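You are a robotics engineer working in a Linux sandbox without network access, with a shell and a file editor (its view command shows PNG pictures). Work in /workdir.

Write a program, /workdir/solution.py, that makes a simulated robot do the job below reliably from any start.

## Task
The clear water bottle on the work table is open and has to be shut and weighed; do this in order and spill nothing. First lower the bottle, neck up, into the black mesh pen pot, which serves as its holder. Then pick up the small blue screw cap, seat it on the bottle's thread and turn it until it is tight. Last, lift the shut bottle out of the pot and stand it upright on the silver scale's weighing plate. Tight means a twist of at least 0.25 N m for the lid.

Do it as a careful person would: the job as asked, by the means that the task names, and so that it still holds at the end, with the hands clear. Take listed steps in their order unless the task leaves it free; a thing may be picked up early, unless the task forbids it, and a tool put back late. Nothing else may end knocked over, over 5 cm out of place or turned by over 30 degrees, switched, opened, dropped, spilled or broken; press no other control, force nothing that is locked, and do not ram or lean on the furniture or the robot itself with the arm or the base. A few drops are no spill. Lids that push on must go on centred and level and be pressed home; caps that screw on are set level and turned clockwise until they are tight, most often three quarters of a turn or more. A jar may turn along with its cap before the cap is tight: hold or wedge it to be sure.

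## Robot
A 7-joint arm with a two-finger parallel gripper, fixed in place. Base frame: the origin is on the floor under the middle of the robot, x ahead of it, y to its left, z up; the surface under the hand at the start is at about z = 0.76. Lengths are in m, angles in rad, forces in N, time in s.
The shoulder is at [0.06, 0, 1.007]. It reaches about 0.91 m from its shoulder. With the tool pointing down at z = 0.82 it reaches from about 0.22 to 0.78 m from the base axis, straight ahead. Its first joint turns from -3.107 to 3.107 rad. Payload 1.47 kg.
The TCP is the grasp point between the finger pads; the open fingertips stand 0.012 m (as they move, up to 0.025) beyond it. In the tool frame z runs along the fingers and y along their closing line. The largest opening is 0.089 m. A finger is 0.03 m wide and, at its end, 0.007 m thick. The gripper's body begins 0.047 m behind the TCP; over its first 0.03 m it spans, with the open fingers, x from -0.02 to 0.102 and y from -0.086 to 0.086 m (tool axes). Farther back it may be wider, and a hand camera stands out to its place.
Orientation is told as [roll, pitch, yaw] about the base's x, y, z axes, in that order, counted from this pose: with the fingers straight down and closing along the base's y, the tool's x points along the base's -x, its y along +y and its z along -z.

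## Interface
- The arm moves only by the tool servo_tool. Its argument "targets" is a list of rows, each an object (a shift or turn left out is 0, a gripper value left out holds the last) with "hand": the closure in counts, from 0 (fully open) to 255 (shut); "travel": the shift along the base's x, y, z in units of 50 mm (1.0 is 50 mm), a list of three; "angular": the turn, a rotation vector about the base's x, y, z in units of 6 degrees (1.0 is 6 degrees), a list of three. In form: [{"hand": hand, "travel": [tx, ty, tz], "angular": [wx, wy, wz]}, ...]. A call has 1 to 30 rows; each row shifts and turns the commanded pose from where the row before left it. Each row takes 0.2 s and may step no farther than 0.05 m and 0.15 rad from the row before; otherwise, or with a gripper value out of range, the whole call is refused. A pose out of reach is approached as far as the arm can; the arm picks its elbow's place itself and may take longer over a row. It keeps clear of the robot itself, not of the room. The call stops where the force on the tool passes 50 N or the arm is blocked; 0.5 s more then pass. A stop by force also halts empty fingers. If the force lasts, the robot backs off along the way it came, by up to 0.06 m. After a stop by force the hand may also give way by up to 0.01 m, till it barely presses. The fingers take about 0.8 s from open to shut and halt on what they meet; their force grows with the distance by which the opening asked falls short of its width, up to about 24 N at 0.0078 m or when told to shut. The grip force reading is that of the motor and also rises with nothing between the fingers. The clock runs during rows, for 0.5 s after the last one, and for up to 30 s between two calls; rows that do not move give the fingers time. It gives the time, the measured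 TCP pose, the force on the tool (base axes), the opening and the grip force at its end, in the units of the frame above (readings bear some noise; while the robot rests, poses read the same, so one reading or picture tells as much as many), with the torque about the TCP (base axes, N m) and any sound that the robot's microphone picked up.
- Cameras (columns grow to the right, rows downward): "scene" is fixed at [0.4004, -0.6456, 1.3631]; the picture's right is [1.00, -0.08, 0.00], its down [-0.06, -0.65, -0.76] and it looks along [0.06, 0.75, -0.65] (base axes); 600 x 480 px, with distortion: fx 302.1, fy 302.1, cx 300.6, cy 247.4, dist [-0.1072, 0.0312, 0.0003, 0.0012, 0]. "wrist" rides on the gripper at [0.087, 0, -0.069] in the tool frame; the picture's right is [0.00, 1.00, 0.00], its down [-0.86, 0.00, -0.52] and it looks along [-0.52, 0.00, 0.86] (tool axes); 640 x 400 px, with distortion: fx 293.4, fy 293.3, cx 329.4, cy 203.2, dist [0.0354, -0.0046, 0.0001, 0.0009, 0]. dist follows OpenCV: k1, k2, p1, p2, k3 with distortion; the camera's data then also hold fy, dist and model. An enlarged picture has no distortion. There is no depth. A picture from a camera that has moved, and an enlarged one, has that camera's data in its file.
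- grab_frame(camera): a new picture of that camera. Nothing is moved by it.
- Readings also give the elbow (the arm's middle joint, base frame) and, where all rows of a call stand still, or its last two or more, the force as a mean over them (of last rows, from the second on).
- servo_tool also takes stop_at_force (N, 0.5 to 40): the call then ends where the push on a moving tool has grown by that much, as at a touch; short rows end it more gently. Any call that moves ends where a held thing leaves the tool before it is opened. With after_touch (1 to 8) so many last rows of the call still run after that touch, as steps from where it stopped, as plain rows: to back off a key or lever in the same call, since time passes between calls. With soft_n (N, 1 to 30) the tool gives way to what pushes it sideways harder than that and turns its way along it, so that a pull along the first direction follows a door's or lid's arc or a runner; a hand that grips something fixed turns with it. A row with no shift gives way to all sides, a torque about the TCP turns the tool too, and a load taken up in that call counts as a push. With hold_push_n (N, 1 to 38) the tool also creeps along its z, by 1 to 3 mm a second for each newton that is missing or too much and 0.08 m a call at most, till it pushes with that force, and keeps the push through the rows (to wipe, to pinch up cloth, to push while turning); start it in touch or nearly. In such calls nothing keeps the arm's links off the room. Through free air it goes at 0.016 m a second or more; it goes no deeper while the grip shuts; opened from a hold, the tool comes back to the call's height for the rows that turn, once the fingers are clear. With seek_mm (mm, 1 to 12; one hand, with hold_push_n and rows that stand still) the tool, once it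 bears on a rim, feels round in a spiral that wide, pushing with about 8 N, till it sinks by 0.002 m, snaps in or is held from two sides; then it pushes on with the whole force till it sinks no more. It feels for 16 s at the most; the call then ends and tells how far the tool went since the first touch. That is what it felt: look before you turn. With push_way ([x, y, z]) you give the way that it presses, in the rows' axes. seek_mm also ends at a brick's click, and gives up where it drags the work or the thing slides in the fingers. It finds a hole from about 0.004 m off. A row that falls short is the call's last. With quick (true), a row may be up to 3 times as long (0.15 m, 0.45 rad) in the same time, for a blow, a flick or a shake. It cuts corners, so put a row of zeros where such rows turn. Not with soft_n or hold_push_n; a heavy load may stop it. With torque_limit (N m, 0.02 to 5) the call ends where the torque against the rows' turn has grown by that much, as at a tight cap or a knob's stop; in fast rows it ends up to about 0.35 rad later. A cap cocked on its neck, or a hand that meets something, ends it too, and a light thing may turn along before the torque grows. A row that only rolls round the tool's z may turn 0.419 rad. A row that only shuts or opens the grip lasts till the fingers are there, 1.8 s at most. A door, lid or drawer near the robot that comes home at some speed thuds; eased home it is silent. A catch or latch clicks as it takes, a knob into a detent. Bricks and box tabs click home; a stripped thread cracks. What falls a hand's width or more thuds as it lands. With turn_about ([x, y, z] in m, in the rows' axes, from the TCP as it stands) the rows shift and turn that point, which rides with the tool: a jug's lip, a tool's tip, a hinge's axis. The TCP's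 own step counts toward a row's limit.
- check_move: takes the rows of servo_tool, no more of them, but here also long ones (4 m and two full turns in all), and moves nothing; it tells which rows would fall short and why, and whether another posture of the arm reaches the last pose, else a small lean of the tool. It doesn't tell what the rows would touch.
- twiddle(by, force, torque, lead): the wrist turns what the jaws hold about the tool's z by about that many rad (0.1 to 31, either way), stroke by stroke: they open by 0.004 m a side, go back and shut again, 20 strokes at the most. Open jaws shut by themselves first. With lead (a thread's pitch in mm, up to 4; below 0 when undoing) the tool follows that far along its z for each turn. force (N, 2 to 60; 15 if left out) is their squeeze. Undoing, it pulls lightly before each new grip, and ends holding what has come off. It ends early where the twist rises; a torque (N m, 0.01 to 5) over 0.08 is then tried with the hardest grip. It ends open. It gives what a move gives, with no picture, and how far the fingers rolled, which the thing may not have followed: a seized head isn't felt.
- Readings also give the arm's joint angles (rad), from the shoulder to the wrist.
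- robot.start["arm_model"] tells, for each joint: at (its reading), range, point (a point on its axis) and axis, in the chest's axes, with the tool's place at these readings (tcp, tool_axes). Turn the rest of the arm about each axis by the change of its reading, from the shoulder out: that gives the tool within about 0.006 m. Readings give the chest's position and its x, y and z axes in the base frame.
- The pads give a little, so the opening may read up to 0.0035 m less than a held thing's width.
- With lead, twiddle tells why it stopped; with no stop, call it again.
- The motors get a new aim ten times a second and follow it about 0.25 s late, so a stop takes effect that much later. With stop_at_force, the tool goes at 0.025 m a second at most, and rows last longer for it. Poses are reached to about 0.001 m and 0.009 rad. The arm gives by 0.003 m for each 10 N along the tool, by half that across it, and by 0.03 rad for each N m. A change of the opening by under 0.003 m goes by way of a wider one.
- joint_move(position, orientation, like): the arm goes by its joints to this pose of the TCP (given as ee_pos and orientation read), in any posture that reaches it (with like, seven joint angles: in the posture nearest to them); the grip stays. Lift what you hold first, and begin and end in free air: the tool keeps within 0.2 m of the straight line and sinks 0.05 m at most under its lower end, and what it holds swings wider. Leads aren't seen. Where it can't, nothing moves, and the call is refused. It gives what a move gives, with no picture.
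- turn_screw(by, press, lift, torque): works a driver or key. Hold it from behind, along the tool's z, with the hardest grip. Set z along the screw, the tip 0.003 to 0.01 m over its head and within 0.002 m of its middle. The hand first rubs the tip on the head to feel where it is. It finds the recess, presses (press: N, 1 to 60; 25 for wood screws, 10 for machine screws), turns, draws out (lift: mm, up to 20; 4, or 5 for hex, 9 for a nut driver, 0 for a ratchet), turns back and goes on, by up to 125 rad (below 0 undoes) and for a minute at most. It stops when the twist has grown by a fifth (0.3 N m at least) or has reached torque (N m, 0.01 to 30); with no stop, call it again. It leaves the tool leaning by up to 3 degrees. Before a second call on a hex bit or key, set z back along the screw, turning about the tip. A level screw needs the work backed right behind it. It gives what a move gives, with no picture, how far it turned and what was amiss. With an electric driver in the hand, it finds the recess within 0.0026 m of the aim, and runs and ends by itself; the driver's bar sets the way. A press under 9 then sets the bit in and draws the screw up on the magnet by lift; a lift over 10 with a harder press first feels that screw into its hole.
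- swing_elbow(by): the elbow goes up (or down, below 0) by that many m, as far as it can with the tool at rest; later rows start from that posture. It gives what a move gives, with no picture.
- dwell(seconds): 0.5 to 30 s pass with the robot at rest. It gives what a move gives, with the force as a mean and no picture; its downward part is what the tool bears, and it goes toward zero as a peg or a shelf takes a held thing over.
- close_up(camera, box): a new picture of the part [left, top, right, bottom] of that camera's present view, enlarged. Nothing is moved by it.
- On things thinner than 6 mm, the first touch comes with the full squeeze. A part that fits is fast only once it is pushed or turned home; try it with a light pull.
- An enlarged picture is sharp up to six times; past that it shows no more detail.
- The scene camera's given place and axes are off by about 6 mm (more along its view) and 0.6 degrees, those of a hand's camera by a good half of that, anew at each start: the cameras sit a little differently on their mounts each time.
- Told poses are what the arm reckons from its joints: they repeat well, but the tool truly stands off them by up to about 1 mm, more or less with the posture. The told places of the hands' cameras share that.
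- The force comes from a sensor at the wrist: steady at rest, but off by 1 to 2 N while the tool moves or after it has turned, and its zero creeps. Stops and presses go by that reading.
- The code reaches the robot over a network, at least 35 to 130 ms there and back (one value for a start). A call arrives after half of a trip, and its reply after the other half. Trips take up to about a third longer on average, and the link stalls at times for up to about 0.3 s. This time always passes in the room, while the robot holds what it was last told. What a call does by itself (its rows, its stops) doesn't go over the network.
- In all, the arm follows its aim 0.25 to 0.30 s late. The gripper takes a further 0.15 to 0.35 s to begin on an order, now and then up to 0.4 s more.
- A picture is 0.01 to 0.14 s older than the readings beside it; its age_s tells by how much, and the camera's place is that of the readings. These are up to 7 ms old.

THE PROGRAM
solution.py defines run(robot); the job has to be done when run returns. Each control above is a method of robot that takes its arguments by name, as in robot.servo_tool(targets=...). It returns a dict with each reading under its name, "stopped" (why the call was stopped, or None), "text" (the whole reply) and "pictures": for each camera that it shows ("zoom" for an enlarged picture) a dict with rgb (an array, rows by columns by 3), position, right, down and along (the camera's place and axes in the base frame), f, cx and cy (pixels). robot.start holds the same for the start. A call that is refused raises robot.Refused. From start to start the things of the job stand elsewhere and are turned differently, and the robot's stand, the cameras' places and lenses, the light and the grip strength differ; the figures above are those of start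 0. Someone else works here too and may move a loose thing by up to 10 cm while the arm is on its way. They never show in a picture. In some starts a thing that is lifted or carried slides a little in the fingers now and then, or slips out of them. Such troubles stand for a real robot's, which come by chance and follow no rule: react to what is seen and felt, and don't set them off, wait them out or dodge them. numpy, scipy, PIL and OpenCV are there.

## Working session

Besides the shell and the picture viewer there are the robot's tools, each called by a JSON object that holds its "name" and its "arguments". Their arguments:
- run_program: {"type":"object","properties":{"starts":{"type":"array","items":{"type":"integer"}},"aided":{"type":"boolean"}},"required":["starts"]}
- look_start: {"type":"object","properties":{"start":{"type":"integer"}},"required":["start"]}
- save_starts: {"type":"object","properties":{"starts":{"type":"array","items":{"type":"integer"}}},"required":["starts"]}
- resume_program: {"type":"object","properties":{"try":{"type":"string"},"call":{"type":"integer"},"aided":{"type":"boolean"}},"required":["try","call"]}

Start 0 reads:
clock: 0.0
ee_pos: [0.306, -0.3474, 1.202]
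orientation: [0.0, 0.0, 0.0]
contact_force: [0.0, 0.0, 0.0]
torque: [0.0, 0.0, 0.0]
opening: 0.0887
gripper_force: 0.0
joint angles: [-0.911, -0.077, -0.042, 1.442, -0.003, 1.777, 2.19]
elbow: [0.0771, -0.0252, 1.3029]
chest position: [0.0, -0.0, 1.0069]
chest axes: [[1.0, -0.0002, 0.0], [0.0002, 1.0, 0.0], [0.0, 0.0, 1.0]]
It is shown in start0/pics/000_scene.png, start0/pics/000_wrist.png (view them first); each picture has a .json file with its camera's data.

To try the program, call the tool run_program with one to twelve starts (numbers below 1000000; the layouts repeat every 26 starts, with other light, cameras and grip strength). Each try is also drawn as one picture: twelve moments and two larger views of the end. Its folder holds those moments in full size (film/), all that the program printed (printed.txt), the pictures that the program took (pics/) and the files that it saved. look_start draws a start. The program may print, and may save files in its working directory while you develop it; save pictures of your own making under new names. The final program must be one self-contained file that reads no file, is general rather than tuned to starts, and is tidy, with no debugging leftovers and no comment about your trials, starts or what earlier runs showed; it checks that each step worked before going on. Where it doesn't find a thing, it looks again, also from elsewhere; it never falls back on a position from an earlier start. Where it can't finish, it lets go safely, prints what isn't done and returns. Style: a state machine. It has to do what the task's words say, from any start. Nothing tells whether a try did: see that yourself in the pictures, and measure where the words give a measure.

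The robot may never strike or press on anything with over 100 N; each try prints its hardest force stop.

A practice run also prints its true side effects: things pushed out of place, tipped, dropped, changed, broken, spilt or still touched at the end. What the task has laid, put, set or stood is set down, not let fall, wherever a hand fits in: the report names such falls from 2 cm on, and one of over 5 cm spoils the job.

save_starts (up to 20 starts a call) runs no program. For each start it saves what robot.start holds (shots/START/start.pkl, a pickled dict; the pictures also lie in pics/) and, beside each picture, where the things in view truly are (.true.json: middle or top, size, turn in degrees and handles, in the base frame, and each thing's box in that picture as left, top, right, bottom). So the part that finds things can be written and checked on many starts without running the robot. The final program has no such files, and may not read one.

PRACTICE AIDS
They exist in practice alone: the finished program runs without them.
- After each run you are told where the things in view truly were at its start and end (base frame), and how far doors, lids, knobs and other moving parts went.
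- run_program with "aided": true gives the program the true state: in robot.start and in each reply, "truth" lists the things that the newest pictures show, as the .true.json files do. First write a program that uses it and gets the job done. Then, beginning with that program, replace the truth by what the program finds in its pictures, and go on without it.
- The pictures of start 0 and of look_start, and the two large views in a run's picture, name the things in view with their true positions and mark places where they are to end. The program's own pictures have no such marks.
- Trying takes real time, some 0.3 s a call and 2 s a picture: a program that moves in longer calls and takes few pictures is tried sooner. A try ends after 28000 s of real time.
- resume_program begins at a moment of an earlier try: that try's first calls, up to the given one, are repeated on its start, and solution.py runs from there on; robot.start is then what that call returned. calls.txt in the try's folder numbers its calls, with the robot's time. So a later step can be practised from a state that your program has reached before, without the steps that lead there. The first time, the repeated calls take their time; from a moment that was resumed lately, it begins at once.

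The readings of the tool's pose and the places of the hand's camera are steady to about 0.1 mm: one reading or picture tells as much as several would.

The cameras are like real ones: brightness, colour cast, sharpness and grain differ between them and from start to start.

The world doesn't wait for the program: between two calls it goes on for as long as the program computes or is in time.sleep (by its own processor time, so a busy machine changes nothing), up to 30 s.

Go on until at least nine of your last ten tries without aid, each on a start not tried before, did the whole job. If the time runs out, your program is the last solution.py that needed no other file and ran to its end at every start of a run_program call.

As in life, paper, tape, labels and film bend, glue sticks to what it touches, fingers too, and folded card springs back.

```bash
cd /workdir; ls -laR . | head -50; cat start0/pics/*.json; python3 -c "import numpy, scipy, cv2, PIL; print(numpy.__version__, scipy.__version__, cv2.__version__, PIL.__version__)"; nproc; free -g; python3 --version
```

```text
.:
total 16
drwxr-xr-x  4 agent agent 4096 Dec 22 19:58 .
drwxr-xr-x 22 root  root  4096 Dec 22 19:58 ..
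drwxr-xr-x  2 agent agent 4096 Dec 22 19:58 pics
drwxr-xr-x  3 agent agent 4096 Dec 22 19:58 start0

./pics:
total 8
drwxr-xr-x 2 agent agent 4096 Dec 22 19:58 .
drwxr-xr-x 4 agent agent 4096 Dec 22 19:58 ..

./start0:
total 12
drwxr-xr-x 3 agent agent 4096 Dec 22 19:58 .
drwxr-xr-x 4 agent agent 4096 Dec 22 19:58 ..
drwxr-xr-x 2 agent agent 4096 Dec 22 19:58 pics

./start0/pics:
total 656
drwxr-xr-x 2 agent agent   4096 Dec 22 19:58 .
drwxr-xr-x 3 agent agent   4096 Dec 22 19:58 ..
-rw-r--r-- 1 agent agent    276 Jan  1  1970 000_scene.json
-rw-r--r-- 1 agent agent 338122 Jan  1  1970 000_scene.png
-rw-r--r-- 1 agent agent    275 Jan  1  1970 000_wrist.json
-rw-r--r-- 1 agent agent 314219 Jan  1  1970 000_wrist.png
{"position": [0.4004, -0.6456, 1.3631], "right": [0.9964, -0.0843, 0.0], "down": [-0.055, -0.6505, -0.7575], "along": [0.0639, 0.7548, -0.6529], "f": 302.1, "cx": 300.6, "cy": 247.4, "fy": 302.1, "dist": [-0.1072, 0.0312, 0.0003, 0.0012, 0], "model": "radial", "age_s": 0.083}{"position": [0.2195, -0.3482, 1.2704], "right": [-0.0004, 1.0, -0.0001], "down": [0.8564, 0.0004, 0.5163], "along": [0.5163, 0.0001, -0.8564], "f": 293.4, "cx": 329.4, "cy": 203.2, "fy": 293.3, "dist": [0.0354, -0.0046, 0.0001, 0.0009, 0], "model": "radial", "age_s": 0.053}2.3.5 1.16.1 4.12.0 12.3.0
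2
               total        used        free      shared  buff/cache   available
Mem:               3           0           3           0           0           3
Swap:              0           0           0
Python 3.13.15
```

View /workdir/start0/pics/000_scene.png

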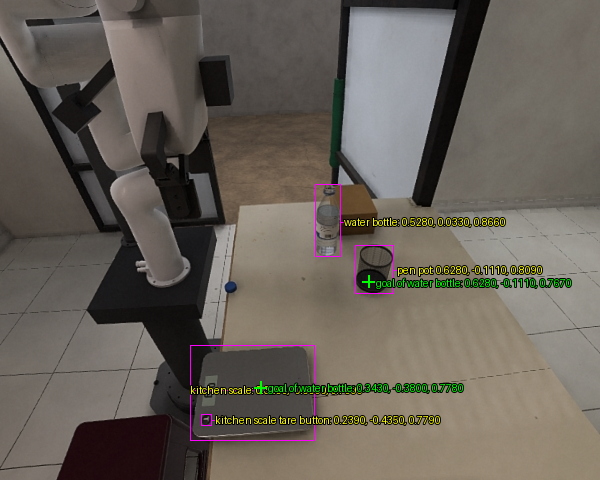

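View /workdir/start0/pics/000_wrist.png

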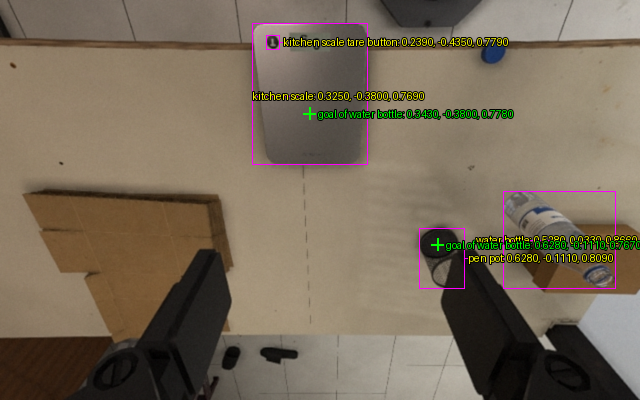

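{"name": "save_starts", "arguments": {"starts": [0,1,2,3,4,5,6,7,8,9,10,11,12,13,14,15,16,17,18,19]}}

```text
shots/0: start.pkl, pics/000_scene.true.json, pics/000_wrist.true.json
shots/1: start.pkl, pics/000_scene.true.json, pics/000_wrist.true.json
shots/2: start.pkl, pics/000_scene.true.json, pics/000_wrist.true.json
shots/3: start.pkl, pics/000_scene.true.json, pics/000_wrist.true.json
shots/4: start.pkl, pics/000_scene.true.json, pics/000_wrist.true.json
shots/5: start.pkl, pics/000_scene.true.json, pics/000_wrist.true.json
shots/6: start.pkl, pics/000_scene.true.json, pics/000_wrist.true.json
shots/7: start.pkl, pics/000_scene.true.json, pics/000_wrist.true.json
shots/8: start.pkl, pics/000_scene.true.json, pics/000_wrist.true.json
shots/9: start.pkl, pics/000_scene.true.json, pics/000_wrist.true.json
shots/10: start.pkl, pics/000_scene.true.json, pics/000_wrist.true.json
shots/11: start.pkl, pics/000_scene.true.json, pics/000_wrist.true.json
shots/12: start.pkl, pics/000_scene.true.json, pics/000_wrist.true.json
shots/13: start.pkl, pics/000_scene.true.json, pics/000_wrist.true.json
shots/14: start.pkl, pics/000_scene.true.json, pics/000_wrist.true.json
shots/15: start.pkl, pics/000_scene.true.json, pics/000_wrist.true.json
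shots/16: start.pkl, pics/000_scene.true.json, pics/000_wrist.true.json
shots/17: start.pkl, pics/000_scene.true.json, pics/000_wrist.true.json
shots/18: start.pkl, pics/000_scene.true.json, pics/000_wrist.true.json
shots/19: start.pkl, pics/000_scene.true.json, pics/000_wrist.true.json
```

```bash
cd /workdir; ls -R shots/0; cat shots/0/pics/*.true.json; python3 -c "
import pickle
d=pickle.load(open('shots/0/start.pkl','rb'))
for k,v in d.items():
    if k=='pictures':
        for c,p in v.items():
            print(c,{a:(b if a!='rgb' else b.shape) for a,b in p.items()})
    else: print(k,':',v)
"
```

```text
shots/0:
pics
start.pkl

shots/0/pics:
000_scene.json
000_scene.png
000_scene.true.json
000_wrist.json
000_wrist.png
000_wrist.true.json
{"time_s": 0.0, "things": [{"name": "water bottle", "centre": [0.528, 0.033, 0.866], "size": [0.064, 0.064, 0.213], "yaw": -120.0, "tilt": 0, "foot_top_z": [0.76, 0.973], "box": [315, 184, 340, 256]}, {"name": "pen pot", "centre": [0.628, -0.111, 0.809], "size": [0.08, 0.08, 0.098], "yaw": -57.0, "tilt": 0, "foot_top_z": [0.76, 0.858], "box": [355, 245, 393, 293]}, {"name": "kitchen scale pan", "top": [0.343, -0.38, 0.778], "size": [0.146, 0.14], "yaw": -90.0}, {"name": "kitchen scale", "centre": [0.325, -0.38, 0.769], "size": [0.17, 0.22, 0.018], "yaw": -90.0, "tilt": 0, "foot_top_z": [0.76, 0.778], "box": [190, 345, 314, 440]}, {"name": "kitchen scale tare button", "centre": [0.239, -0.435, 0.779], "handles": [[0.239, -0.435, 0.781]], "moves": "slides", "axis": [0.0, 0.0, -1.0], "now": -0.0, "shut_open": [0.0, 0.002], "box": [201, 414, 211, 425]}]}{"time_s": 0.0, "things": [{"name": "water bottle", "centre": [0.528, 0.033, 0.866], "size": [0.064, 0.064, 0.213], "yaw": -120.0, "tilt": 0, "foot_top_z": [0.76, 0.973], "box": [503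, 191, 615, 288]}, {"name": "pen pot", "centre": [0.628, -0.111, 0.809], "size": [0.08, 0.08, 0.098], "yaw": -57.0, "tilt": 0, "foot_top_z": [0.76, 0.858], "box": [419, 228, 464, 288]}, {"name": "kitchen scale pan", "top": [0.343, -0.38, 0.778], "size": [0.146, 0.14], "yaw": -90.0}, {"name": "kitchen scale", "centre": [0.325, -0.38, 0.769], "size": [0.17, 0.22, 0.018], "yaw": -90.0, "tilt": 0, "foot_top_z": [0.76, 0.778], "box": [252, 23, 367, 164]}, {"name": "kitchen scale tare button", "centre": [0.239, -0.435, 0.779], "handles": [[0.239, -0.435, 0.781]], "moves": "slides", "axis": [0.0, 0.0, -1.0], "now": -0.0, "shut_open": [0.0, 0.002], "box": [266, 35, 279, 49]}]}stopped : None
text : clock: 0.0
ee_pos: [0.306, -0.3474, 1.202]
orientation: [0.0, 0.0, 0.0]
contact_force: [0.0, 0.0, 0.0]
torque: [0.0, 0.0, 0.0]
opening: 0.0887
gripper_force: 0.0
joint angles: [-0.911, -0.077, -0.042, 1.442, -0.003, 1.777, 2.19]
elbow: [0.0771, -0.0252, 1.3029]
chest position: [0.0, -0.0, 1.0069]
chest axes: [[1.0, -0.0002, 0.0], [0.0002, 1.0, 0.0], [0.0, 0.0, 1.0]]
clock : 0.0
ee_pos : [0.306, -0.3474, 1.202]
orientation : [0.0, 0.0, 0.0]
contact_force : [0.0, 0.0, 0.0]
torque : [0.0, 0.0, 0.0]
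opening : 0.0887
gripper_force : 0.0
joint angles : [-0.911, -0.077, -0.042, 1.442, -0.003, 1.777, 2.19]
elbow : [0.0771, -0.0252, 1.3029]
chest position : [0.0, -0.0, 1.0069]
chest axes : [[1.0, -0.0002, 0.0], [0.0002, 1.0, 0.0], [0.0, 0.0, 1.0]]
scene {'position': array([ 0.4004, -0.6456,  1.3631]), 'right': array([ 0.9964, -0.0843,  0.    ]), 'down': array([-0.055 , -0.6505, -0.7575]), 'along': array([ 0.0639,  0.7548, -0.6529]), 'f': 302.1, 'cx': 300.6, 'cy': 247.4, 'fy': 302.1, 'dist': array([-0.1072,  0.0312,  0.0003,  0.0012,  0.    ]), 'model': 'radial', 'age_s': 0.083, 'rgb': (480, 600, 3)}
wrist {'position': array([ 0.2195, -0.3482,  1.2704]), 'right': array([-4.e-04,  1.e+00, -1.e-04]), 'down': array([8.564e-01, 4.000e-04, 5.163e-01]), 'along': array([ 5.163e-01,  1.000e-04, -8.564e-01]), 'f': 293.4, 'cx': 329.4, 'cy': 203.2, 'fy': 293.3, 'dist': array([ 0.0354, -0.0046,  0.0001,  0.0009,  0.    ]), 'model': 'radial', 'age_s': 0.053, 'rgb': (400, 640, 3)}
arm_model : {'at': [-0.91036, -0.07627, -0.04119, 1.44199, -0.00332, 1.77605, 2.18986], 'range': [[-3.05433, 3.05433], [-2.02458, 2.05949], [-3.05433, 3.05433], [-0.05236, 3.15905], [-3.05433, 3.05433], [-1.65806, 3.10669], [-3.05433, 3.05433]], 'point': [[0.06, 0.0, 0.0], [0.06, 0.0, 0.0], [0.0463, 0.0176, 0.2921], [0.0767, -0.025, 0.2961], [0.2618, -0.2854, 0.4418], [0.2618, -0.2854, 0.4418], [0.3059, -0.3473, 0.3447]], 'axis': [[0.0, 0.0, 1.0], [0.7897, 0.6135, 0.0], [-0.0468, 0.0602, 0.9971], [0.8142, 0.5806, 0.0031], [0.5679, -0.7975, 0.2036], [0.8146, 0.5801, -0.0001], [-0.0002, 0.0001, -1.0]], 'slides': [False, False, False, False, False, False, False], 'tcp': [0.3059, -0.3473, 0.1949], 'tool_axes': [[-1.0, 0.0002, 0.0002], [0.0002, 1.0, 0.0001], [-0.0002, 0.0001, -1.0]]}
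```

{"name": "save_starts", "arguments": {"starts": [20,21,22,23,24,25,26,27,28,29,30,31,32,33,34,35,36,37,38,39]}}

```text
shots/20: start.pkl, pics/000_scene.true.json, pics/000_wrist.true.json
shots/21: start.pkl, pics/000_scene.true.json, pics/000_wrist.true.json
shots/22: start.pkl, pics/000_scene.true.json, pics/000_wrist.true.json
shots/23: start.pkl, pics/000_scene.true.json, pics/000_wrist.true.json
shots/24: start.pkl, pics/000_scene.true.json, pics/000_wrist.true.json
shots/25: start.pkl, pics/000_scene.true.json, pics/000_wrist.true.json
shots/26: start.pkl, pics/000_scene.true.json, pics/000_wrist.true.json
shots/27: start.pkl, pics/000_scene.true.json, pics/000_wrist.true.json
shots/28: start.pkl, pics/000_scene.true.json, pics/000_wrist.true.json
shots/29: start.pkl, pics/000_scene.true.json, pics/000_wrist.true.json
shots/30: start.pkl, pics/000_scene.true.json, pics/000_wrist.true.json
shots/31: start.pkl, pics/000_scene.true.json, pics/000_wrist.true.json
shots/32: start.pkl, pics/000_scene.true.json, pics/000_wrist.true.json
shots/33: start.pkl, pics/000_scene.true.json, pics/000_wrist.true.json
shots/34: start.pkl, pics/000_scene.true.json, pics/000_wrist.true.json
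shots/35: start.pkl, pics/000_scene.true.json, pics/000_wrist.true.json
shots/36: start.pkl, pics/000_scene.true.json, pics/000_wrist.true.json
shots/37: start.pkl, pics/000_scene.true.json, pics/000_wrist.true.json
shots/38: start.pkl, pics/000_scene.true.json, pics/000_wrist.true.json
shots/39: start.pkl, pics/000_scene.true.json, pics/000_wrist.true.json
```

```bash
cd /workdir; ls; cat > summ.py <<'E'
import pickle, json, numpy as np, glob
for s in range(40):
    d=pickle.load(open(f'shots/{s}/start.pkl','rb'))
    th={}
    for c in ('scene','wrist'):
        for t in json.load(open(f'shots/{s}/pics/000_{c}.true.json'))['things']:
            th.setdefault(t['name'],t).setdefault('cams',[]).append(c[0])
    print(s,'ee',d['ee_pos'],d['orientation'],'chest',d['chest position'],'cam',d['pictures']['scene']['position'], d['pictures']['scene']['f'], d['pictures']['wrist']['f'])
    for n,t in th.items():
        print('    ',n,t.get('centre',t.get('top')),t.get('size'),t.get('yaw'),t.get('foot_top_z'),''.join(t['cams']))
E
python3 summ.py
```

```text
pics
shots
start0
0 ee [0.306, -0.3474, 1.202] [0.0, 0.0, 0.0] chest [0.0, -0.0, 1.0069] cam [ 0.4004 -0.6456  1.3631] 302.1 293.4
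     water bottle [0.528, 0.033, 0.866] [0.064, 0.064, 0.213] -120.0 [0.76, 0.973] sw
     pen pot [0.628, -0.111, 0.809] [0.08, 0.08, 0.098] -57.0 [0.76, 0.858] sw
     kitchen scale pan [0.343, -0.38, 0.778] [0.146, 0.14] -90.0 None sw
     kitchen scale [0.325, -0.38, 0.769] [0.17, 0.22, 0.018] -90.0 [0.76, 0.778] sw
     kitchen scale tare button [0.239, -0.435, 0.779] None None None sw
1 ee [0.16, 0.4022, 1.1064] [0.0, 0.0, 0.0] chest [-0.0, -0.0, 1.0069] cam [0.8277 0.548  1.6467] 526.0 293.4
     water bottle [0.355, 0.449, 0.866] [0.064, 0.064, 0.213] 13.0 [0.76, 0.973] sw
     pen pot [0.61, 0.304, 0.809] [0.08, 0.08, 0.098] -59.0 [0.76, 0.858] sw
     kitchen scale pan [0.583, 0.046, 0.778] [0.146, 0.14] -45.0 None sw
     kraft box lid lip [0.349, 0.604, 0.824] None None None sw
     kraft box front wall [0.354, 0.609, 0.801] None None None sw
     kraft box lid [0.393, 0.648, 0.843] None None None sw
     lid [0.323, 0.182, 0.766] [0.032, 0.032, 0.013] -45.0 [0.76, 0.773] sw
     kraft box right lid flap [0.458, 0.583, 0.827] None None None sw
     kraft box left lid flap [0.327, 0.713, 0.827] None None None sw
2 ee [0.1311, 0.3587, 1.1438] [0.001, -0.002, -0.002] chest [0.0, 0.0, 1.007] cam [0.7482 0.949  1.8221] 589.4 293.4
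     water bottle [0.06, 0.589, 0.866] [0.064, 0.064, 0.213] -143.0 [0.76, 0.973] sw
     pen pot [0.283, 0.556, 0.809] [0.08, 0.08, 0.098] -124.0 [0.76, 0.858] sw
     kitchen scale pan [0.38, 0.378, 0.778] [0.146, 0.14] 0.0 None sw
     lid [0.1, 0.29, 0.766] [0.032, 0.032, 0.013] 0.0 [0.76, 0.773] sw
     kitchen scale [0.38, 0.36, 0.769] [0.17, 0.22, 0.018] 0.0 [0.76, 0.778] sw
3 ee [0.4707, -0.0509, 1.1067] [0.0, 0.0, 0.0] chest [0.0001, -0.0, 1.0069] cam [0.2944 0.7276 1.7431] 589.4 293.4
     water bottle [0.584, 0.061, 0.866] [0.064, 0.064, 0.213] -135.0 [0.76, 0.973] sw
     pen pot [0.607, -0.176, 0.809] [0.08, 0.08, 0.098] -100.0 [0.76, 0.858] sw
     kitchen scale pan [0.468, -0.38, 0.778] [0.146, 0.14] -90.0 None sw
     lid [0.38, -0.1, 0.766] [0.032, 0.032, 0.013] -90.0 [0.76, 0.773] sw
     kraft box right lip tab [0.713, 0.092, 0.821] None None None sw
     kraft box right lid flap [0.759, 0.087, 0.827] None None None sw
     kraft box lid lip [0.697, 0.18, 0.824] None None None sw
     kraft box right side wall [0.76, 0.094, 0.801] None None None sw
     kraft box front wall [0.703, 0.18, 0.801] None None None sw
4 ee [0.4448, -0.1289, 1.1528] [0.002, -0.002, 0.0] chest [0.0002, 0.0001, 1.0069] cam [0.6207 0.3136 1.608 ] 518.0 293.4
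     water bottle [0.6, -0.003, 0.866] [0.064, 0.064, 0.213] 159.0 [0.76, 0.973] sw
     pen pot [0.732, -0.139, 0.809] [0.08, 0.08, 0.098] 145.0 [0.76, 0.858] sw
     kitchen scale pan [0.468, -0.49, 0.778] [0.146, 0.14] -90.0 None sw
     lid [0.38, -0.21, 0.766] [0.032, 0.032, 0.013] -90.0 [0.76, 0.773] sw
     kraft box right lip tab [0.713, -0.018, 0.821] None None None sw
5 ee [-0.0912, 0.385, 1.1468] [0.0, 0.0, 0.0] chest [0.0001, 0.0001, 1.007] cam [-0.4585  0.7388  1.4345] 589.4 293.4
     water bottle [0.025, 0.626, 0.866] [0.064, 0.064, 0.213] 108.0 [0.76, 0.973] sw
     pen pot [0.094, 0.74, 0.809] [0.08, 0.08, 0.098] 76.0 [0.76, 0.858] sw
     kitchen scale pan [0.454, 0.518, 0.778] [0.146, 0.14] 0.0 None sw
6 ee [0.154, 0.4289, 1.1523] [0.0, 0.0, 0.002] chest [0.0, -0.0001, 1.0069] cam [-0.228   0.6615  1.6305] 552.6 293.4
     water bottle [0.171, 0.519, 0.866] [0.064, 0.064, 0.213] -112.0 [0.76, 0.973] sw
     pen pot [-0.001, 0.528, 0.809] [0.08, 0.08, 0.098] -147.0 [0.76, 0.858] sw
     kitchen scale pan [0.38, 0.413, 0.778] [0.146, 0.14] 0.0 None sw
     lid [0.1, 0.325, 0.766] [0.032, 0.032, 0.013] 0.0 [0.76, 0.773] sw
     kitchen scale [0.38, 0.395, 0.769] [0.17, 0.22, 0.018] 0.0 [0.76, 0.778] sw
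7 ee [0.0851, 0.4757, 1.1522] [0.0, 0.0, 0.0] chest [-0.0, 0.0001, 1.0069] cam [-0.3781  0.4993  1.4614] 589.4 293.4
     water bottle [0.078, 0.548, 0.866] [0.064, 0.064, 0.213] 118.0 [0.76, 0.973] sw
     pen pot [0.084, 0.667, 0.809] [0.08, 0.08, 0.098] 69.0 [0.76, 0.858] sw
     kitchen scale pan [0.43, 0.44, 0.778] [0.146, 0.14] 0.0 None sw
     lid [0.15, 0.352, 0.766] [0.032, 0.032, 0.013] 0.0 [0.76, 0.773] sw
     kraft box right lid flap [-0.038, 0.731, 0.827] None None None sw
     kraft box lid lip [-0.13, 0.669, 0.824] None None None sw
8 ee [0.4576, 0.07, 1.1661] [0.0, 0.0, 0.0] chest [-0.0001, 0.0, 1.007] cam [ 0.8578 -0.5635  1.5269] 466.7 293.4
     water bottle [0.564, 0.067, 0.866] [0.064, 0.064, 0.213] 104.0 [0.76, 0.973] sw
     pen pot [0.552, -0.117, 0.809] [0.08, 0.08, 0.098] -69.0 [0.76, 0.858] sw
     kitchen scale pan [0.389, -0.38, 0.778] [0.146, 0.14] -90.0 None sw
     kraft box lid lip [0.618, 0.18, 0.824] None None None sw
     kraft box right lid flap [0.68, 0.087, 0.827] None None None sw
     kraft box lid [0.68, 0.18, 0.843] None None None sw
     kraft box front wall [0.624, 0.18, 0.801] None None None sw
     kraft box right side wall [0.681, 0.094, 0.801] None None None sw
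9 ee [0.0544, 0.444, 1.1875] [0.0, 0.0, 0.0] chest [-0.0, 0.0, 1.0071] cam [0.6184 0.1296 1.6408] 469.7 293.4
     water bottle [0.035, 0.609, 0.866] [0.064, 0.064, 0.213] 89.0 [0.76, 0.973] sw
     pen pot [0.132, 0.582, 0.809] [0.08, 0.08, 0.098] 88.0 [0.76, 0.858] sw
     kitchen scale pan [0.38, 0.384, 0.778] [0.146, 0.14] 0.0 None sw
     kraft box right lip tab [-0.093, 0.629, 0.821] None None None sw
     lid [0.1, 0.296, 0.766] [0.032, 0.032, 0.013] 0.0 [0.76, 0.773] sw
10 ee [0.3919, -0.0694, 1.1501] [0.0, -0.003, 0.002] chest [0.0, -0.0001, 1.0069] cam [0.5533 0.6084 1.8992] 589.4 293.4
     water bottle [0.546, 0.063, 0.866] [0.064, 0.064, 0.213] -173.0 [0.76, 0.973] sw
     pen pot [0.56, -0.213, 0.809] [0.08, 0.08, 0.098] -55.0 [0.76, 0.858] sw
     kitchen scale pan [0.468, -0.465, 0.778] [0.146, 0.14] -90.0 None sw
     lid [0.38, -0.185, 0.766] [0.032, 0.032, 0.013] -90.0 [0.76, 0.773] sw
11 ee [-0.0278, 0.3905, 1.1941] [0.0, 0.0, 0.0] chest [0.0001, 0.0001, 1.0069] cam [0.7531 0.1431 1.5148] 496.8 293.4
     water bottle [0.034, 0.519, 0.866] [0.064, 0.064, 0.213] 160.0 [0.76, 0.973] sw
     pen pot [0.156, 0.546, 0.809] [0.08, 0.08, 0.098] 40.0 [0.76, 0.858] sw
     kitchen scale pan [0.38, 0.474, 0.778] [0.146, 0.14] 0.0 None sw
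     lid [0.1, 0.386, 0.766] [0.032, 0.032, 0.013] 0.0 [0.76, 0.773] sw
12 ee [0.3245, -0.33, 1.2038] [0.0, 0.0, 0.0] chest [0.0002, -0.0, 1.0069] cam [ 0.7194 -0.6466  1.5209] 459.1 293.4
     water bottle [0.472, -0.037, 0.866] [0.064, 0.064, 0.213] 69.0 [0.76, 0.973] sw
     pen pot [0.505, -0.288, 0.809] [0.08, 0.08, 0.098] -82.0 [0.76, 0.858] sw
     kitchen scale pan [0.327, -0.38, 0.778] [0.146, 0.14] -90.0 None sw
     kitchen scale [0.309, -0.38, 0.769] [0.17, 0.22, 0.018] -90.0 [0.76, 0.778] sw
     kitchen scale tare button [0.223, -0.435, 0.779] None None None sw
13 ee [-0.0117, 0.4628, 1.1477] [0.0, 0.0, -0.002] chest [-0.0, 0.0, 1.0071] cam [ 0.5583 -0.0347  1.4768] 483.7 293.4
     water bottle [0.178, 0.815, 0.866] [0.064, 0.064, 0.213] -21.0 [0.76, 0.973] sw
     pen pot [0.265, 0.599, 0.809] [0.08, 0.08, 0.098] -20.0 [0.76, 0.858] sw
     kitchen scale pan [0.545, 0.568, 0.778] [0.146, 0.14] 0.0 None sw
14 ee [0.3477, 0.3681, 1.1354] [0.0, 0.0, 0.0] chest [-0.0002, 0.0001, 1.007] cam [0.7315 0.6724 1.5719] 433.9 293.4
     water bottle [-0.007, 0.563, 0.866] [0.064, 0.064, 0.213] -97.0 [0.76, 0.973] sw
     pen pot [0.267, 0.619, 0.809] [0.08, 0.08, 0.098] 120.0 [0.76, 0.858] sw
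     kitchen scale pan [0.43, 0.386, 0.778] [0.146, 0.14] 0.0 None sw
     kitchen scale [0.43, 0.368, 0.769] [0.17, 0.22, 0.018] 0.0 [0.76, 0.778] sw
     kitchen scale tare button [0.485, 0.282, 0.779] None None None sw
     lid [0.15, 0.298, 0.766] [0.032, 0.032, 0.013] 0.0 [0.76, 0.773] sw
15 ee [0.4689, 0.2553, 1.1109] [0.0, 0.0, 0.0] chest [-0.0001, -0.0, 1.0069] cam [-0.3378  0.3533  1.488 ] 542.6 293.4
     water bottle [0.103, 0.734, 0.866] [0.064, 0.064, 0.213] -75.0 [0.76, 0.973] sw
     pen pot [0.208, 0.523, 0.809] [0.08, 0.08, 0.098] -13.0 [0.76, 0.858] sw
     kitchen scale pan [0.495, 0.518, 0.778] [0.146, 0.14] 0.0 None sw
     kitchen scale tare button [0.55, 0.414, 0.779] None None None sw
     kitchen scale [0.495, 0.5, 0.769] [0.17, 0.22, 0.018] 0.0 [0.76, 0.778] sw
16 ee [0.2267, 0.3676, 1.1753] [0.0, 0.0, 0.0] chest [0.0001, 0.0001, 1.007] cam [-0.5212  0.2123  1.8886] 589.4 293.4
     water bottle [-0.009, 0.643, 0.866] [0.064, 0.064, 0.213] -14.0 [0.76, 0.973] sw
     pen pot [0.258, 0.581, 0.809] [0.08, 0.08, 0.098] -168.0 [0.76, 0.858] sw
     kitchen scale pan [0.38, 0.427, 0.778] [0.146, 0.14] 0.0 None sw
     lid [0.1, 0.339, 0.766] [0.032, 0.032, 0.013] 0.0 [0.76, 0.773] sw
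     kitchen scale [0.38, 0.409, 0.769] [0.17, 0.22, 0.018] 0.0 [0.76, 0.778] sw
17 ee [0.377, -0.1051, 1.1046] [0.002, 0.0, 0.0] chest [0.0, 0.0002, 1.0071] cam [-0.052  -0.628   1.5181] 471.5 293.4
     water bottle [0.566, -0.078, 0.866] [0.064, 0.064, 0.213] -40.0 [0.76, 0.973] sw
     pen pot [0.522, -0.196, 0.809] [0.08, 0.08, 0.098] -19.0 [0.76, 0.858] sw
     kitchen scale pan [0.344, -0.38, 0.778] [0.146, 0.14] -90.0 None sw
     lid [0.256, -0.1, 0.766] [0.032, 0.032, 0.013] -90.0 [0.76, 0.773] sw
     kraft box right lip tab [0.589, 0.092, 0.821] None None None sw
     kraft box right lid flap [0.635, 0.087, 0.827] None None None sw
     kitchen scale [0.326, -0.38, 0.769] [0.17, 0.22, 0.018] -90.0 [0.76, 0.778] sw
     kraft box lid lip [0.573, 0.18, 0.824] None None None sw
     kraft box right side wall [0.636, 0.094, 0.801] None None None sw
18 ee [0.4394, 0.2053, 1.1648] [0.0, 0.0, 0.002] chest [0.0, 0.0001, 1.0071] cam [0.9616 0.1093 1.6067] 573.0 293.4
     water bottle [0.633, -0.044, 0.866] [0.064, 0.064, 0.213] 81.0 [0.76, 0.973] sw
     pen pot [0.49, -0.163, 0.809] [0.08, 0.08, 0.098] 129.0 [0.76, 0.858] sw
     kitchen scale pan [0.41, -0.38, 0.778] [0.146, 0.14] -90.0 None sw
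     kraft box lid lip [0.639, 0.18, 0.824] None None None sw
     kraft box lid [0.701, 0.18, 0.843] None None None sw
     kraft box front wall [0.645, 0.18, 0.801] None None None sw
     kraft box left lid flap [0.701, 0.272, 0.827] None None None sw
     kraft box right lid flap [0.701, 0.087, 0.827] None None None sw
19 ee [0.377, 0.2412, 1.2098] [-0.005, -0.002, 0.003] chest [-0.0003, 0.0002, 1.007] cam [-0.0342  0.4715  1.5867] 589.4 293.4
     water bottle [0.378, 0.458, 0.866] [0.064, 0.064, 0.213] -122.0 [0.76, 0.973] sw
     pen pot [0.536, 0.399, 0.809] [0.08, 0.08, 0.098] 162.0 [0.76, 0.858] sw
     kitchen scale pan [0.611, 0.074, 0.778] [0.146, 0.14] -45.0 None sw
     lid [0.351, 0.209, 0.766] [0.032, 0.032, 0.013] -45.0 [0.76, 0.773] sw
20 ee [0.1382, 0.4686, 1.1232] [-0.002, 0.0, 0.0] chest [-0.0001, 0.0, 1.007] cam [0.0574 1.198  1.5303] 573.2 293.4
     water bottle [0.047, 0.555, 0.866] [0.064, 0.064, 0.213] 78.0 [0.76, 0.973] sw
     pen pot [0.205, 0.744, 0.809] [0.08, 0.08, 0.098] 152.0 [0.76, 0.858] sw
     kitchen scale pan [0.537, 0.518, 0.778] [0.146, 0.14] 0.0 None sw
     lid [0.257, 0.43, 0.766] [0.032, 0.032, 0.013] 0.0 [0.76, 0.773] sw
     kraft box right lip tab [0.064, 0.763, 0.821] None None None sw
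     kraft box lid lip [-0.023, 0.747, 0.824] None None None sw
21 ee [-0.1781, 0.3491, 1.1662] [0.0, 0.0, 0.0] chest [0.0001, -0.0001, 1.007] cam [0.5147 0.7928 1.6522] 453.5 293.4
     water bottle [0.018, 0.618, 0.866] [0.064, 0.064, 0.213] 145.0 [0.76, 0.973] sw
     pen pot [0.159, 0.603, 0.809] [0.08, 0.08, 0.098] -29.0 [0.76, 0.858] sw
     kitchen scale pan [0.38, 0.429, 0.778] [0.146, 0.14] 0.0 None sw
22 ee [0.3519, 0.0878, 1.1073] [0.0, 0.002, 0.0] chest [-0.0, -0.0, 1.0071] cam [0.999  0.0179 1.532 ] 527.2 293.4
     water bottle [0.589, 0.051, 0.866] [0.064, 0.064, 0.213] 59.0 [0.76, 0.973] sw
     pen pot [0.641, -0.119, 0.809] [0.08, 0.08, 0.098] 32.0 [0.76, 0.858] sw
     kitchen scale pan [0.404, -0.38, 0.778] [0.146, 0.14] -90.0 None sw
     lid [0.316, -0.1, 0.766] [0.032, 0.032, 0.013] -90.0 [0.76, 0.773] sw
     kraft box lid lip [0.633, 0.18, 0.824] None None None sw
     kraft box front wall [0.639, 0.18, 0.801] None None None sw
     kraft box lid [0.695, 0.18, 0.843] None None None sw
     kraft box right lid flap [0.695, 0.088, 0.827] None None None sw
23 ee [0.3718, -0.1741, 1.1334] [-0.002, -0.002, -0.003] chest [0.0, -0.0002, 1.0069] cam [ 0.0352 -0.8925  1.8877] 589.4 293.4
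     water bottle [0.58, -0.017, 0.866] [0.064, 0.064, 0.213] -86.0 [0.76, 0.973] sw
     pen pot [0.576, -0.122, 0.809] [0.08, 0.08, 0.098] -10.0 [0.76, 0.858] sw
     kitchen scale pan [0.468, -0.44, 0.778] [0.146, 0.14] -90.0 None sw
     lid [0.38, -0.16, 0.766] [0.032, 0.032, 0.013] -90.0 [0.76, 0.773] sw
24 ee [-0.01, 0.4674, 1.127] [0.0, 0.0, -0.002] chest [0.0, -0.0001, 1.007] cam [0.9899 0.0128 1.7254] 589.4 293.4
     water bottle [-0.006, 0.55, 0.866] [0.064, 0.064, 0.213] 2.0 [0.76, 0.973] sw
     pen pot [0.192, 0.595, 0.809] [0.08, 0.08, 0.098] -11.0 [0.76, 0.858] sw
     kitchen scale pan [0.38, 0.412, 0.778] [0.146, 0.14] 0.0 None sw
     kraft box right lip tab [-0.093, 0.657, 0.821] None None None sw
     kraft box lid lip [-0.18, 0.641, 0.824] None None None sw
     kraft box right lid flap [-0.088, 0.703, 0.827] None None None sw
     lid [0.1, 0.324, 0.766] [0.032, 0.032, 0.013] 0.0 [0.76, 0.773] sw
     kraft box lid [-0.18, 0.703, 0.843] None None None sw
     kraft box front wall [-0.18, 0.647, 0.801] None None None sw
     kraft box right side wall [-0.094, 0.704, 0.801] None None None sw
25 ee [0.2464, 0.4268, 1.1643] [0.0, 0.0, 0.0] chest [0.0001, 0.0001, 1.007] cam [ 0.2193 -0.6443  1.3659] 335.7 293.4
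     water bottle [0.083, 0.649, 0.866] [0.064, 0.064, 0.213] -24.0 [0.76, 0.973] sw
     pen pot [0.266, 0.663, 0.809] [0.08, 0.08, 0.098] -175.0 [0.76, 0.858] sw
     kitchen scale pan [0.451, 0.518, 0.778] [0.146, 0.14] 0.0 None sw
     lid [0.171, 0.43, 0.766] [0.032, 0.032, 0.013] 0.0 [0.76, 0.773] sw
     kitchen scale [0.451, 0.5, 0.769] [0.17, 0.22, 0.018] 0.0 [0.76, 0.778] sw
26 ee [0.4057, 0.0622, 1.1917] [0.003, -0.002, 0.0] chest [0.0001, 0.0, 1.007] cam [0.1602 0.4141 1.4797] 548.0 293.4
     water bottle [0.528, 0.033, 0.866] [0.064, 0.064, 0.213] -120.0 [0.76, 0.973] sw
     pen pot [0.628, -0.111, 0.809] [0.08, 0.08, 0.098] -57.0 [0.76, 0.858] sw
     kitchen scale pan [0.343, -0.38, 0.778] [0.146, 0.14] -90.0 None sw
     kraft box lid lip [0.572, 0.18, 0.824] None None None sw
     kraft box right lid flap [0.634, 0.087, 0.827] None None None sw
     kraft box lid [0.634, 0.18, 0.843] None None None sw
     kraft box front wall [0.578, 0.18, 0.801] None None None sw
27 ee [0.3925, 0.2744, 1.1391] [0.0, 0.0, 0.0] chest [0.0001, 0.0001, 1.0073] cam [0.9108 0.3197 1.6528] 468.8 293.4
     water bottle [0.355, 0.449, 0.866] [0.064, 0.064, 0.213] 13.0 [0.76, 0.973] sw
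     pen pot [0.61, 0.304, 0.809] [0.08, 0.08, 0.098] -59.0 [0.76, 0.858] sw
     kitchen scale pan [0.583, 0.046, 0.778] [0.146, 0.14] -45.0 None sw
     lid [0.323, 0.182, 0.766] [0.032, 0.032, 0.013] -45.0 [0.76, 0.773] sw
     kraft box right lip tab [0.422, 0.554, 0.821] None None None sw
     kraft box right lid flap [0.458, 0.583, 0.827] None None None sw
28 ee [0.0669, 0.386, 1.2057] [0.0, -0.002, 0.0] chest [0.0001, -0.0001, 1.0071] cam [0.2401 0.8423 1.6366] 539.2 293.4
     water bottle [0.06, 0.589, 0.866] [0.064, 0.064, 0.213] -143.0 [0.76, 0.973] sw
     pen pot [0.283, 0.556, 0.809] [0.08, 0.08, 0.098] -124.0 [0.76, 0.858] sw
     kitchen scale pan [0.38, 0.378, 0.778] [0.146, 0.14] 0.0 None sw
     lid [0.1, 0.29, 0.766] [0.032, 0.032, 0.013] 0.0 [0.76, 0.773] sw
29 ee [0.383, -0.1416, 1.1695] [0.0, 0.0, 0.0] chest [-0.0001, -0.0001, 1.0069] cam [0.2857 0.4124 1.5624] 589.4 293.4
     water bottle [0.584, 0.061, 0.866] [0.064, 0.064, 0.213] -135.0 [0.76, 0.973] sw
     pen pot [0.607, -0.176, 0.809] [0.08, 0.08, 0.098] -100.0 [0.76, 0.858] sw
     kitchen scale pan [0.468, -0.38, 0.778] [0.146, 0.14] -90.0 None sw
     lid [0.38, -0.1, 0.766] [0.032, 0.032, 0.013] -90.0 [0.76, 0.773] sw
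30 ee [0.3281, -0.3579, 1.1552] [0.0, 0.0, -0.002] chest [-0.0001, 0.0, 1.0071] cam [ 0.814  -0.6595  1.6577] 435.6 293.4
     water bottle [0.6, -0.003, 0.866] [0.064, 0.064, 0.213] 159.0 [0.76, 0.973] sw
     pen pot [0.732, -0.139, 0.809] [0.08, 0.08, 0.098] 145.0 [0.76, 0.858] sw
     kitchen scale pan [0.468, -0.49, 0.778] [0.146, 0.14] -90.0 None sw
     lid [0.38, -0.21, 0.766] [0.032, 0.032, 0.013] -90.0 [0.76, 0.773] sw
     kitchen scale tare button [0.364, -0.545, 0.779] None None None sw
     kitchen scale [0.45, -0.49, 0.769] [0.17, 0.22, 0.018] -90.0 [0.76, 0.778] sw
31 ee [-0.1777, 0.4449, 1.1312] [0.002, -0.002, 0.002] chest [-0.0001, 0.0002, 1.0067] cam [0.3173 1.0674 1.6652] 544.2 293.4
     water bottle [0.025, 0.626, 0.866] [0.064, 0.064, 0.213] 108.0 [0.76, 0.973] sw
     pen pot [0.094, 0.74, 0.809] [0.08, 0.08, 0.098] 76.0 [0.76, 0.858] sw
     kitchen scale pan [0.454, 0.518, 0.778] [0.146, 0.14] 0.0 None sw
     kraft box lid lip [-0.106, 0.747, 0.824] None None None sw
     kraft box left lip tab [-0.193, 0.763, 0.821] None None None sw
32 ee [0.2409, 0.3524, 1.1549] [-0.001, -0.002, 0.002] chest [-0.0001, -0.0, 1.0069] cam [-0.1112  0.7444  1.6539] 589.4 293.4
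     water bottle [0.171, 0.519, 0.866] [0.064, 0.064, 0.213] -112.0 [0.76, 0.973] sw
     pen pot [-0.001, 0.528, 0.809] [0.08, 0.08, 0.098] -147.0 [0.76, 0.858] sw
     kitchen scale pan [0.38, 0.413, 0.778] [0.146, 0.14] 0.0 None sw
     kitchen scale [0.38, 0.395, 0.769] [0.17, 0.22, 0.018] 0.0 [0.76, 0.778] sw
     lid [0.1, 0.325, 0.766] [0.032, 0.032, 0.013] 0.0 [0.76, 0.773] sw
     kitchen scale tare button [0.435, 0.309, 0.779] None None None sw
33 ee [0.0999, 0.4367, 1.1696] [0.0, 0.0, 0.0] chest [0.0001, 0.0, 1.0069] cam [0.4653 0.9281 1.5917] 584.8 293.4
     water bottle [0.078, 0.548, 0.866] [0.064, 0.064, 0.213] 118.0 [0.76, 0.973] sw
     pen pot [0.084, 0.667, 0.809] [0.08, 0.08, 0.098] 69.0 [0.76, 0.858] sw
     kitchen scale pan [0.43, 0.44, 0.778] [0.146, 0.14] 0.0 None sw
     lid [0.15, 0.352, 0.766] [0.032, 0.032, 0.013] 0.0 [0.76, 0.773] sw
34 ee [0.3023, 0.1057, 1.206] [0.0, 0.0, 0.0] chest [0.0, 0.0001, 1.007] cam [ 0.8888 -0.098   1.633 ] 575.9 293.4
     water bottle [0.564, 0.067, 0.866] [0.064, 0.064, 0.213] 104.0 [0.76, 0.973] sw
     pen pot [0.552, -0.117, 0.809] [0.08, 0.08, 0.098] -69.0 [0.76, 0.858] sw
     kitchen scale pan [0.389, -0.38, 0.778] [0.146, 0.14] -90.0 None sw
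35 ee [0.3104, 0.3159, 1.1904] [0.0, 0.0, 0.0] chest [-0.0, 0.0001, 1.0071] cam [1.307  0.8441 1.9997] 589.4 293.4
     water bottle [0.035, 0.609, 0.866] [0.064, 0.064, 0.213] 89.0 [0.76, 0.973] sw
     pen pot [0.132, 0.582, 0.809] [0.08, 0.08, 0.098] 88.0 [0.76, 0.858] sw
     kitchen scale pan [0.38, 0.384, 0.778] [0.146, 0.14] 0.0 None sw
     kitchen scale [0.38, 0.366, 0.769] [0.17, 0.22, 0.018] 0.0 [0.76, 0.778] sw
     kitchen scale tare button [0.435, 0.28, 0.779] None None None sw
36 ee [0.4295, -0.278, 1.1367] [0.0, 0.0, -0.002] chest [-0.0001, -0.0001, 1.007] cam [0.3961 0.6004 1.92  ] 589.4 293.4
     water bottle [0.546, 0.063, 0.866] [0.064, 0.064, 0.213] -173.0 [0.76, 0.973] sw
     pen pot [0.56, -0.213, 0.809] [0.08, 0.08, 0.098] -55.0 [0.76, 0.858] sw
     kitchen scale pan [0.468, -0.465, 0.778] [0.146, 0.14] -90.0 None sw
     lid [0.38, -0.185, 0.766] [0.032, 0.032, 0.013] -90.0 [0.76, 0.773] sw
     kitchen scale [0.45, -0.465, 0.769] [0.17, 0.22, 0.018] -90.0 [0.76, 0.778] sw
     kitchen scale tare button [0.364, -0.52, 0.779] None None None sw
37 ee [0.2811, 0.2547, 1.1961] [0.0, 0.0, -0.002] chest [-0.0, -0.0, 1.0071] cam [0.6342 0.938  1.4332] 462.3 293.4
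     water bottle [0.034, 0.519, 0.866] [0.064, 0.064, 0.213] 160.0 [0.76, 0.973] sw
     pen pot [0.156, 0.546, 0.809] [0.08, 0.08, 0.098] 40.0 [0.76, 0.858] sw
     kitchen scale pan [0.38, 0.474, 0.778] [0.146, 0.14] 0.0 None sw
38 ee [0.162, -0.318, 1.126] [0.0, 0.0, 0.0] chest [-0.0001, 0.0001, 1.0072] cam [ 0.6029 -0.6049  1.6213] 444.4 293.4
     water bottle [0.472, -0.037, 0.866] [0.064, 0.064, 0.213] 69.0 [0.76, 0.973] sw
     pen pot [0.505, -0.288, 0.809] [0.08, 0.08, 0.098] -82.0 [0.76, 0.858] sw
     kitchen scale pan [0.327, -0.38, 0.778] [0.146, 0.14] -90.0 None sw
     kitchen scale tare button [0.223, -0.435, 0.779] None None None sw
     kitchen scale [0.309, -0.38, 0.769] [0.17, 0.22, 0.018] -90.0 [0.76, 0.778] sw
     lid [0.239, -0.1, 0.766] [0.032, 0.032, 0.013] -90.0 [0.76, 0.773] sw
39 ee [0.3513, 0.1373, 1.1373] [0.0, 0.0, 0.0] chest [0.0, -0.0001, 1.0069] cam [-0.3077  0.5024  1.5711] 448.1 293.4
     water bottle [0.178, 0.815, 0.866] [0.064, 0.064, 0.213] -21.0 [0.76, 0.973] sw
     pen pot [0.265, 0.599, 0.809] [0.08, 0.08, 0.098] -20.0 [0.76, 0.858] sw
     kitchen scale pan [0.545, 0.568, 0.778] [0.146, 0.14] 0.0 None sw
```

```bash
cd /workdir; mkdir -p v; cat > mont.py <<'E'
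import sys, cv2, numpy as np
def mont(files, out, cols=3, w=None, labels=None):
    ims=[cv2.imread(f) if isinstance(f,str) else f for f in files]
    if w: ims=[cv2.resize(i,(w,int(i.shape[0]*w/i.shape[1])),interpolation=cv2.INTER_AREA if w<i.shape[1] else cv2.INTER_CUBIC) for i in ims]
    H=max(i.shape[0] for i in ims); W=max(i.shape[1] for i in ims)
    rows=(len(ims)+cols-1)//cols
    M=np.zeros((rows*H,cols*W,3),np.uint8)
    for k,i in enumerate(ims):
        r,c=divmod(k,cols); M[r*H:r*H+i.shape[0],c*W:c*W+i.shape[1]]=i
        lab=labels[k] if labels else (files[k][-40:] if isinstance(files[k],str) else str(k))
        cv2.putText(M,str(lab),(c*W+4,r*H+14),0,0.45,(0,255,255),1)
    cv2.imwrite(out,M)
if __name__=='__main__':
    mont(sys.argv[4:],sys.argv[1],int(sys.argv[2]),int(sys.argv[3]) or None)
E
python3 mont.py v/m1.png 3 0 shots/{1,2,3,4,5,6,7,8,9}/pics/000_scene.png; python3 mont.py v/m2.png 3 0 shots/{1,2,3,4,5,6,7,8,9}/pics/000_wrist.png
```

```text
(no output)
```

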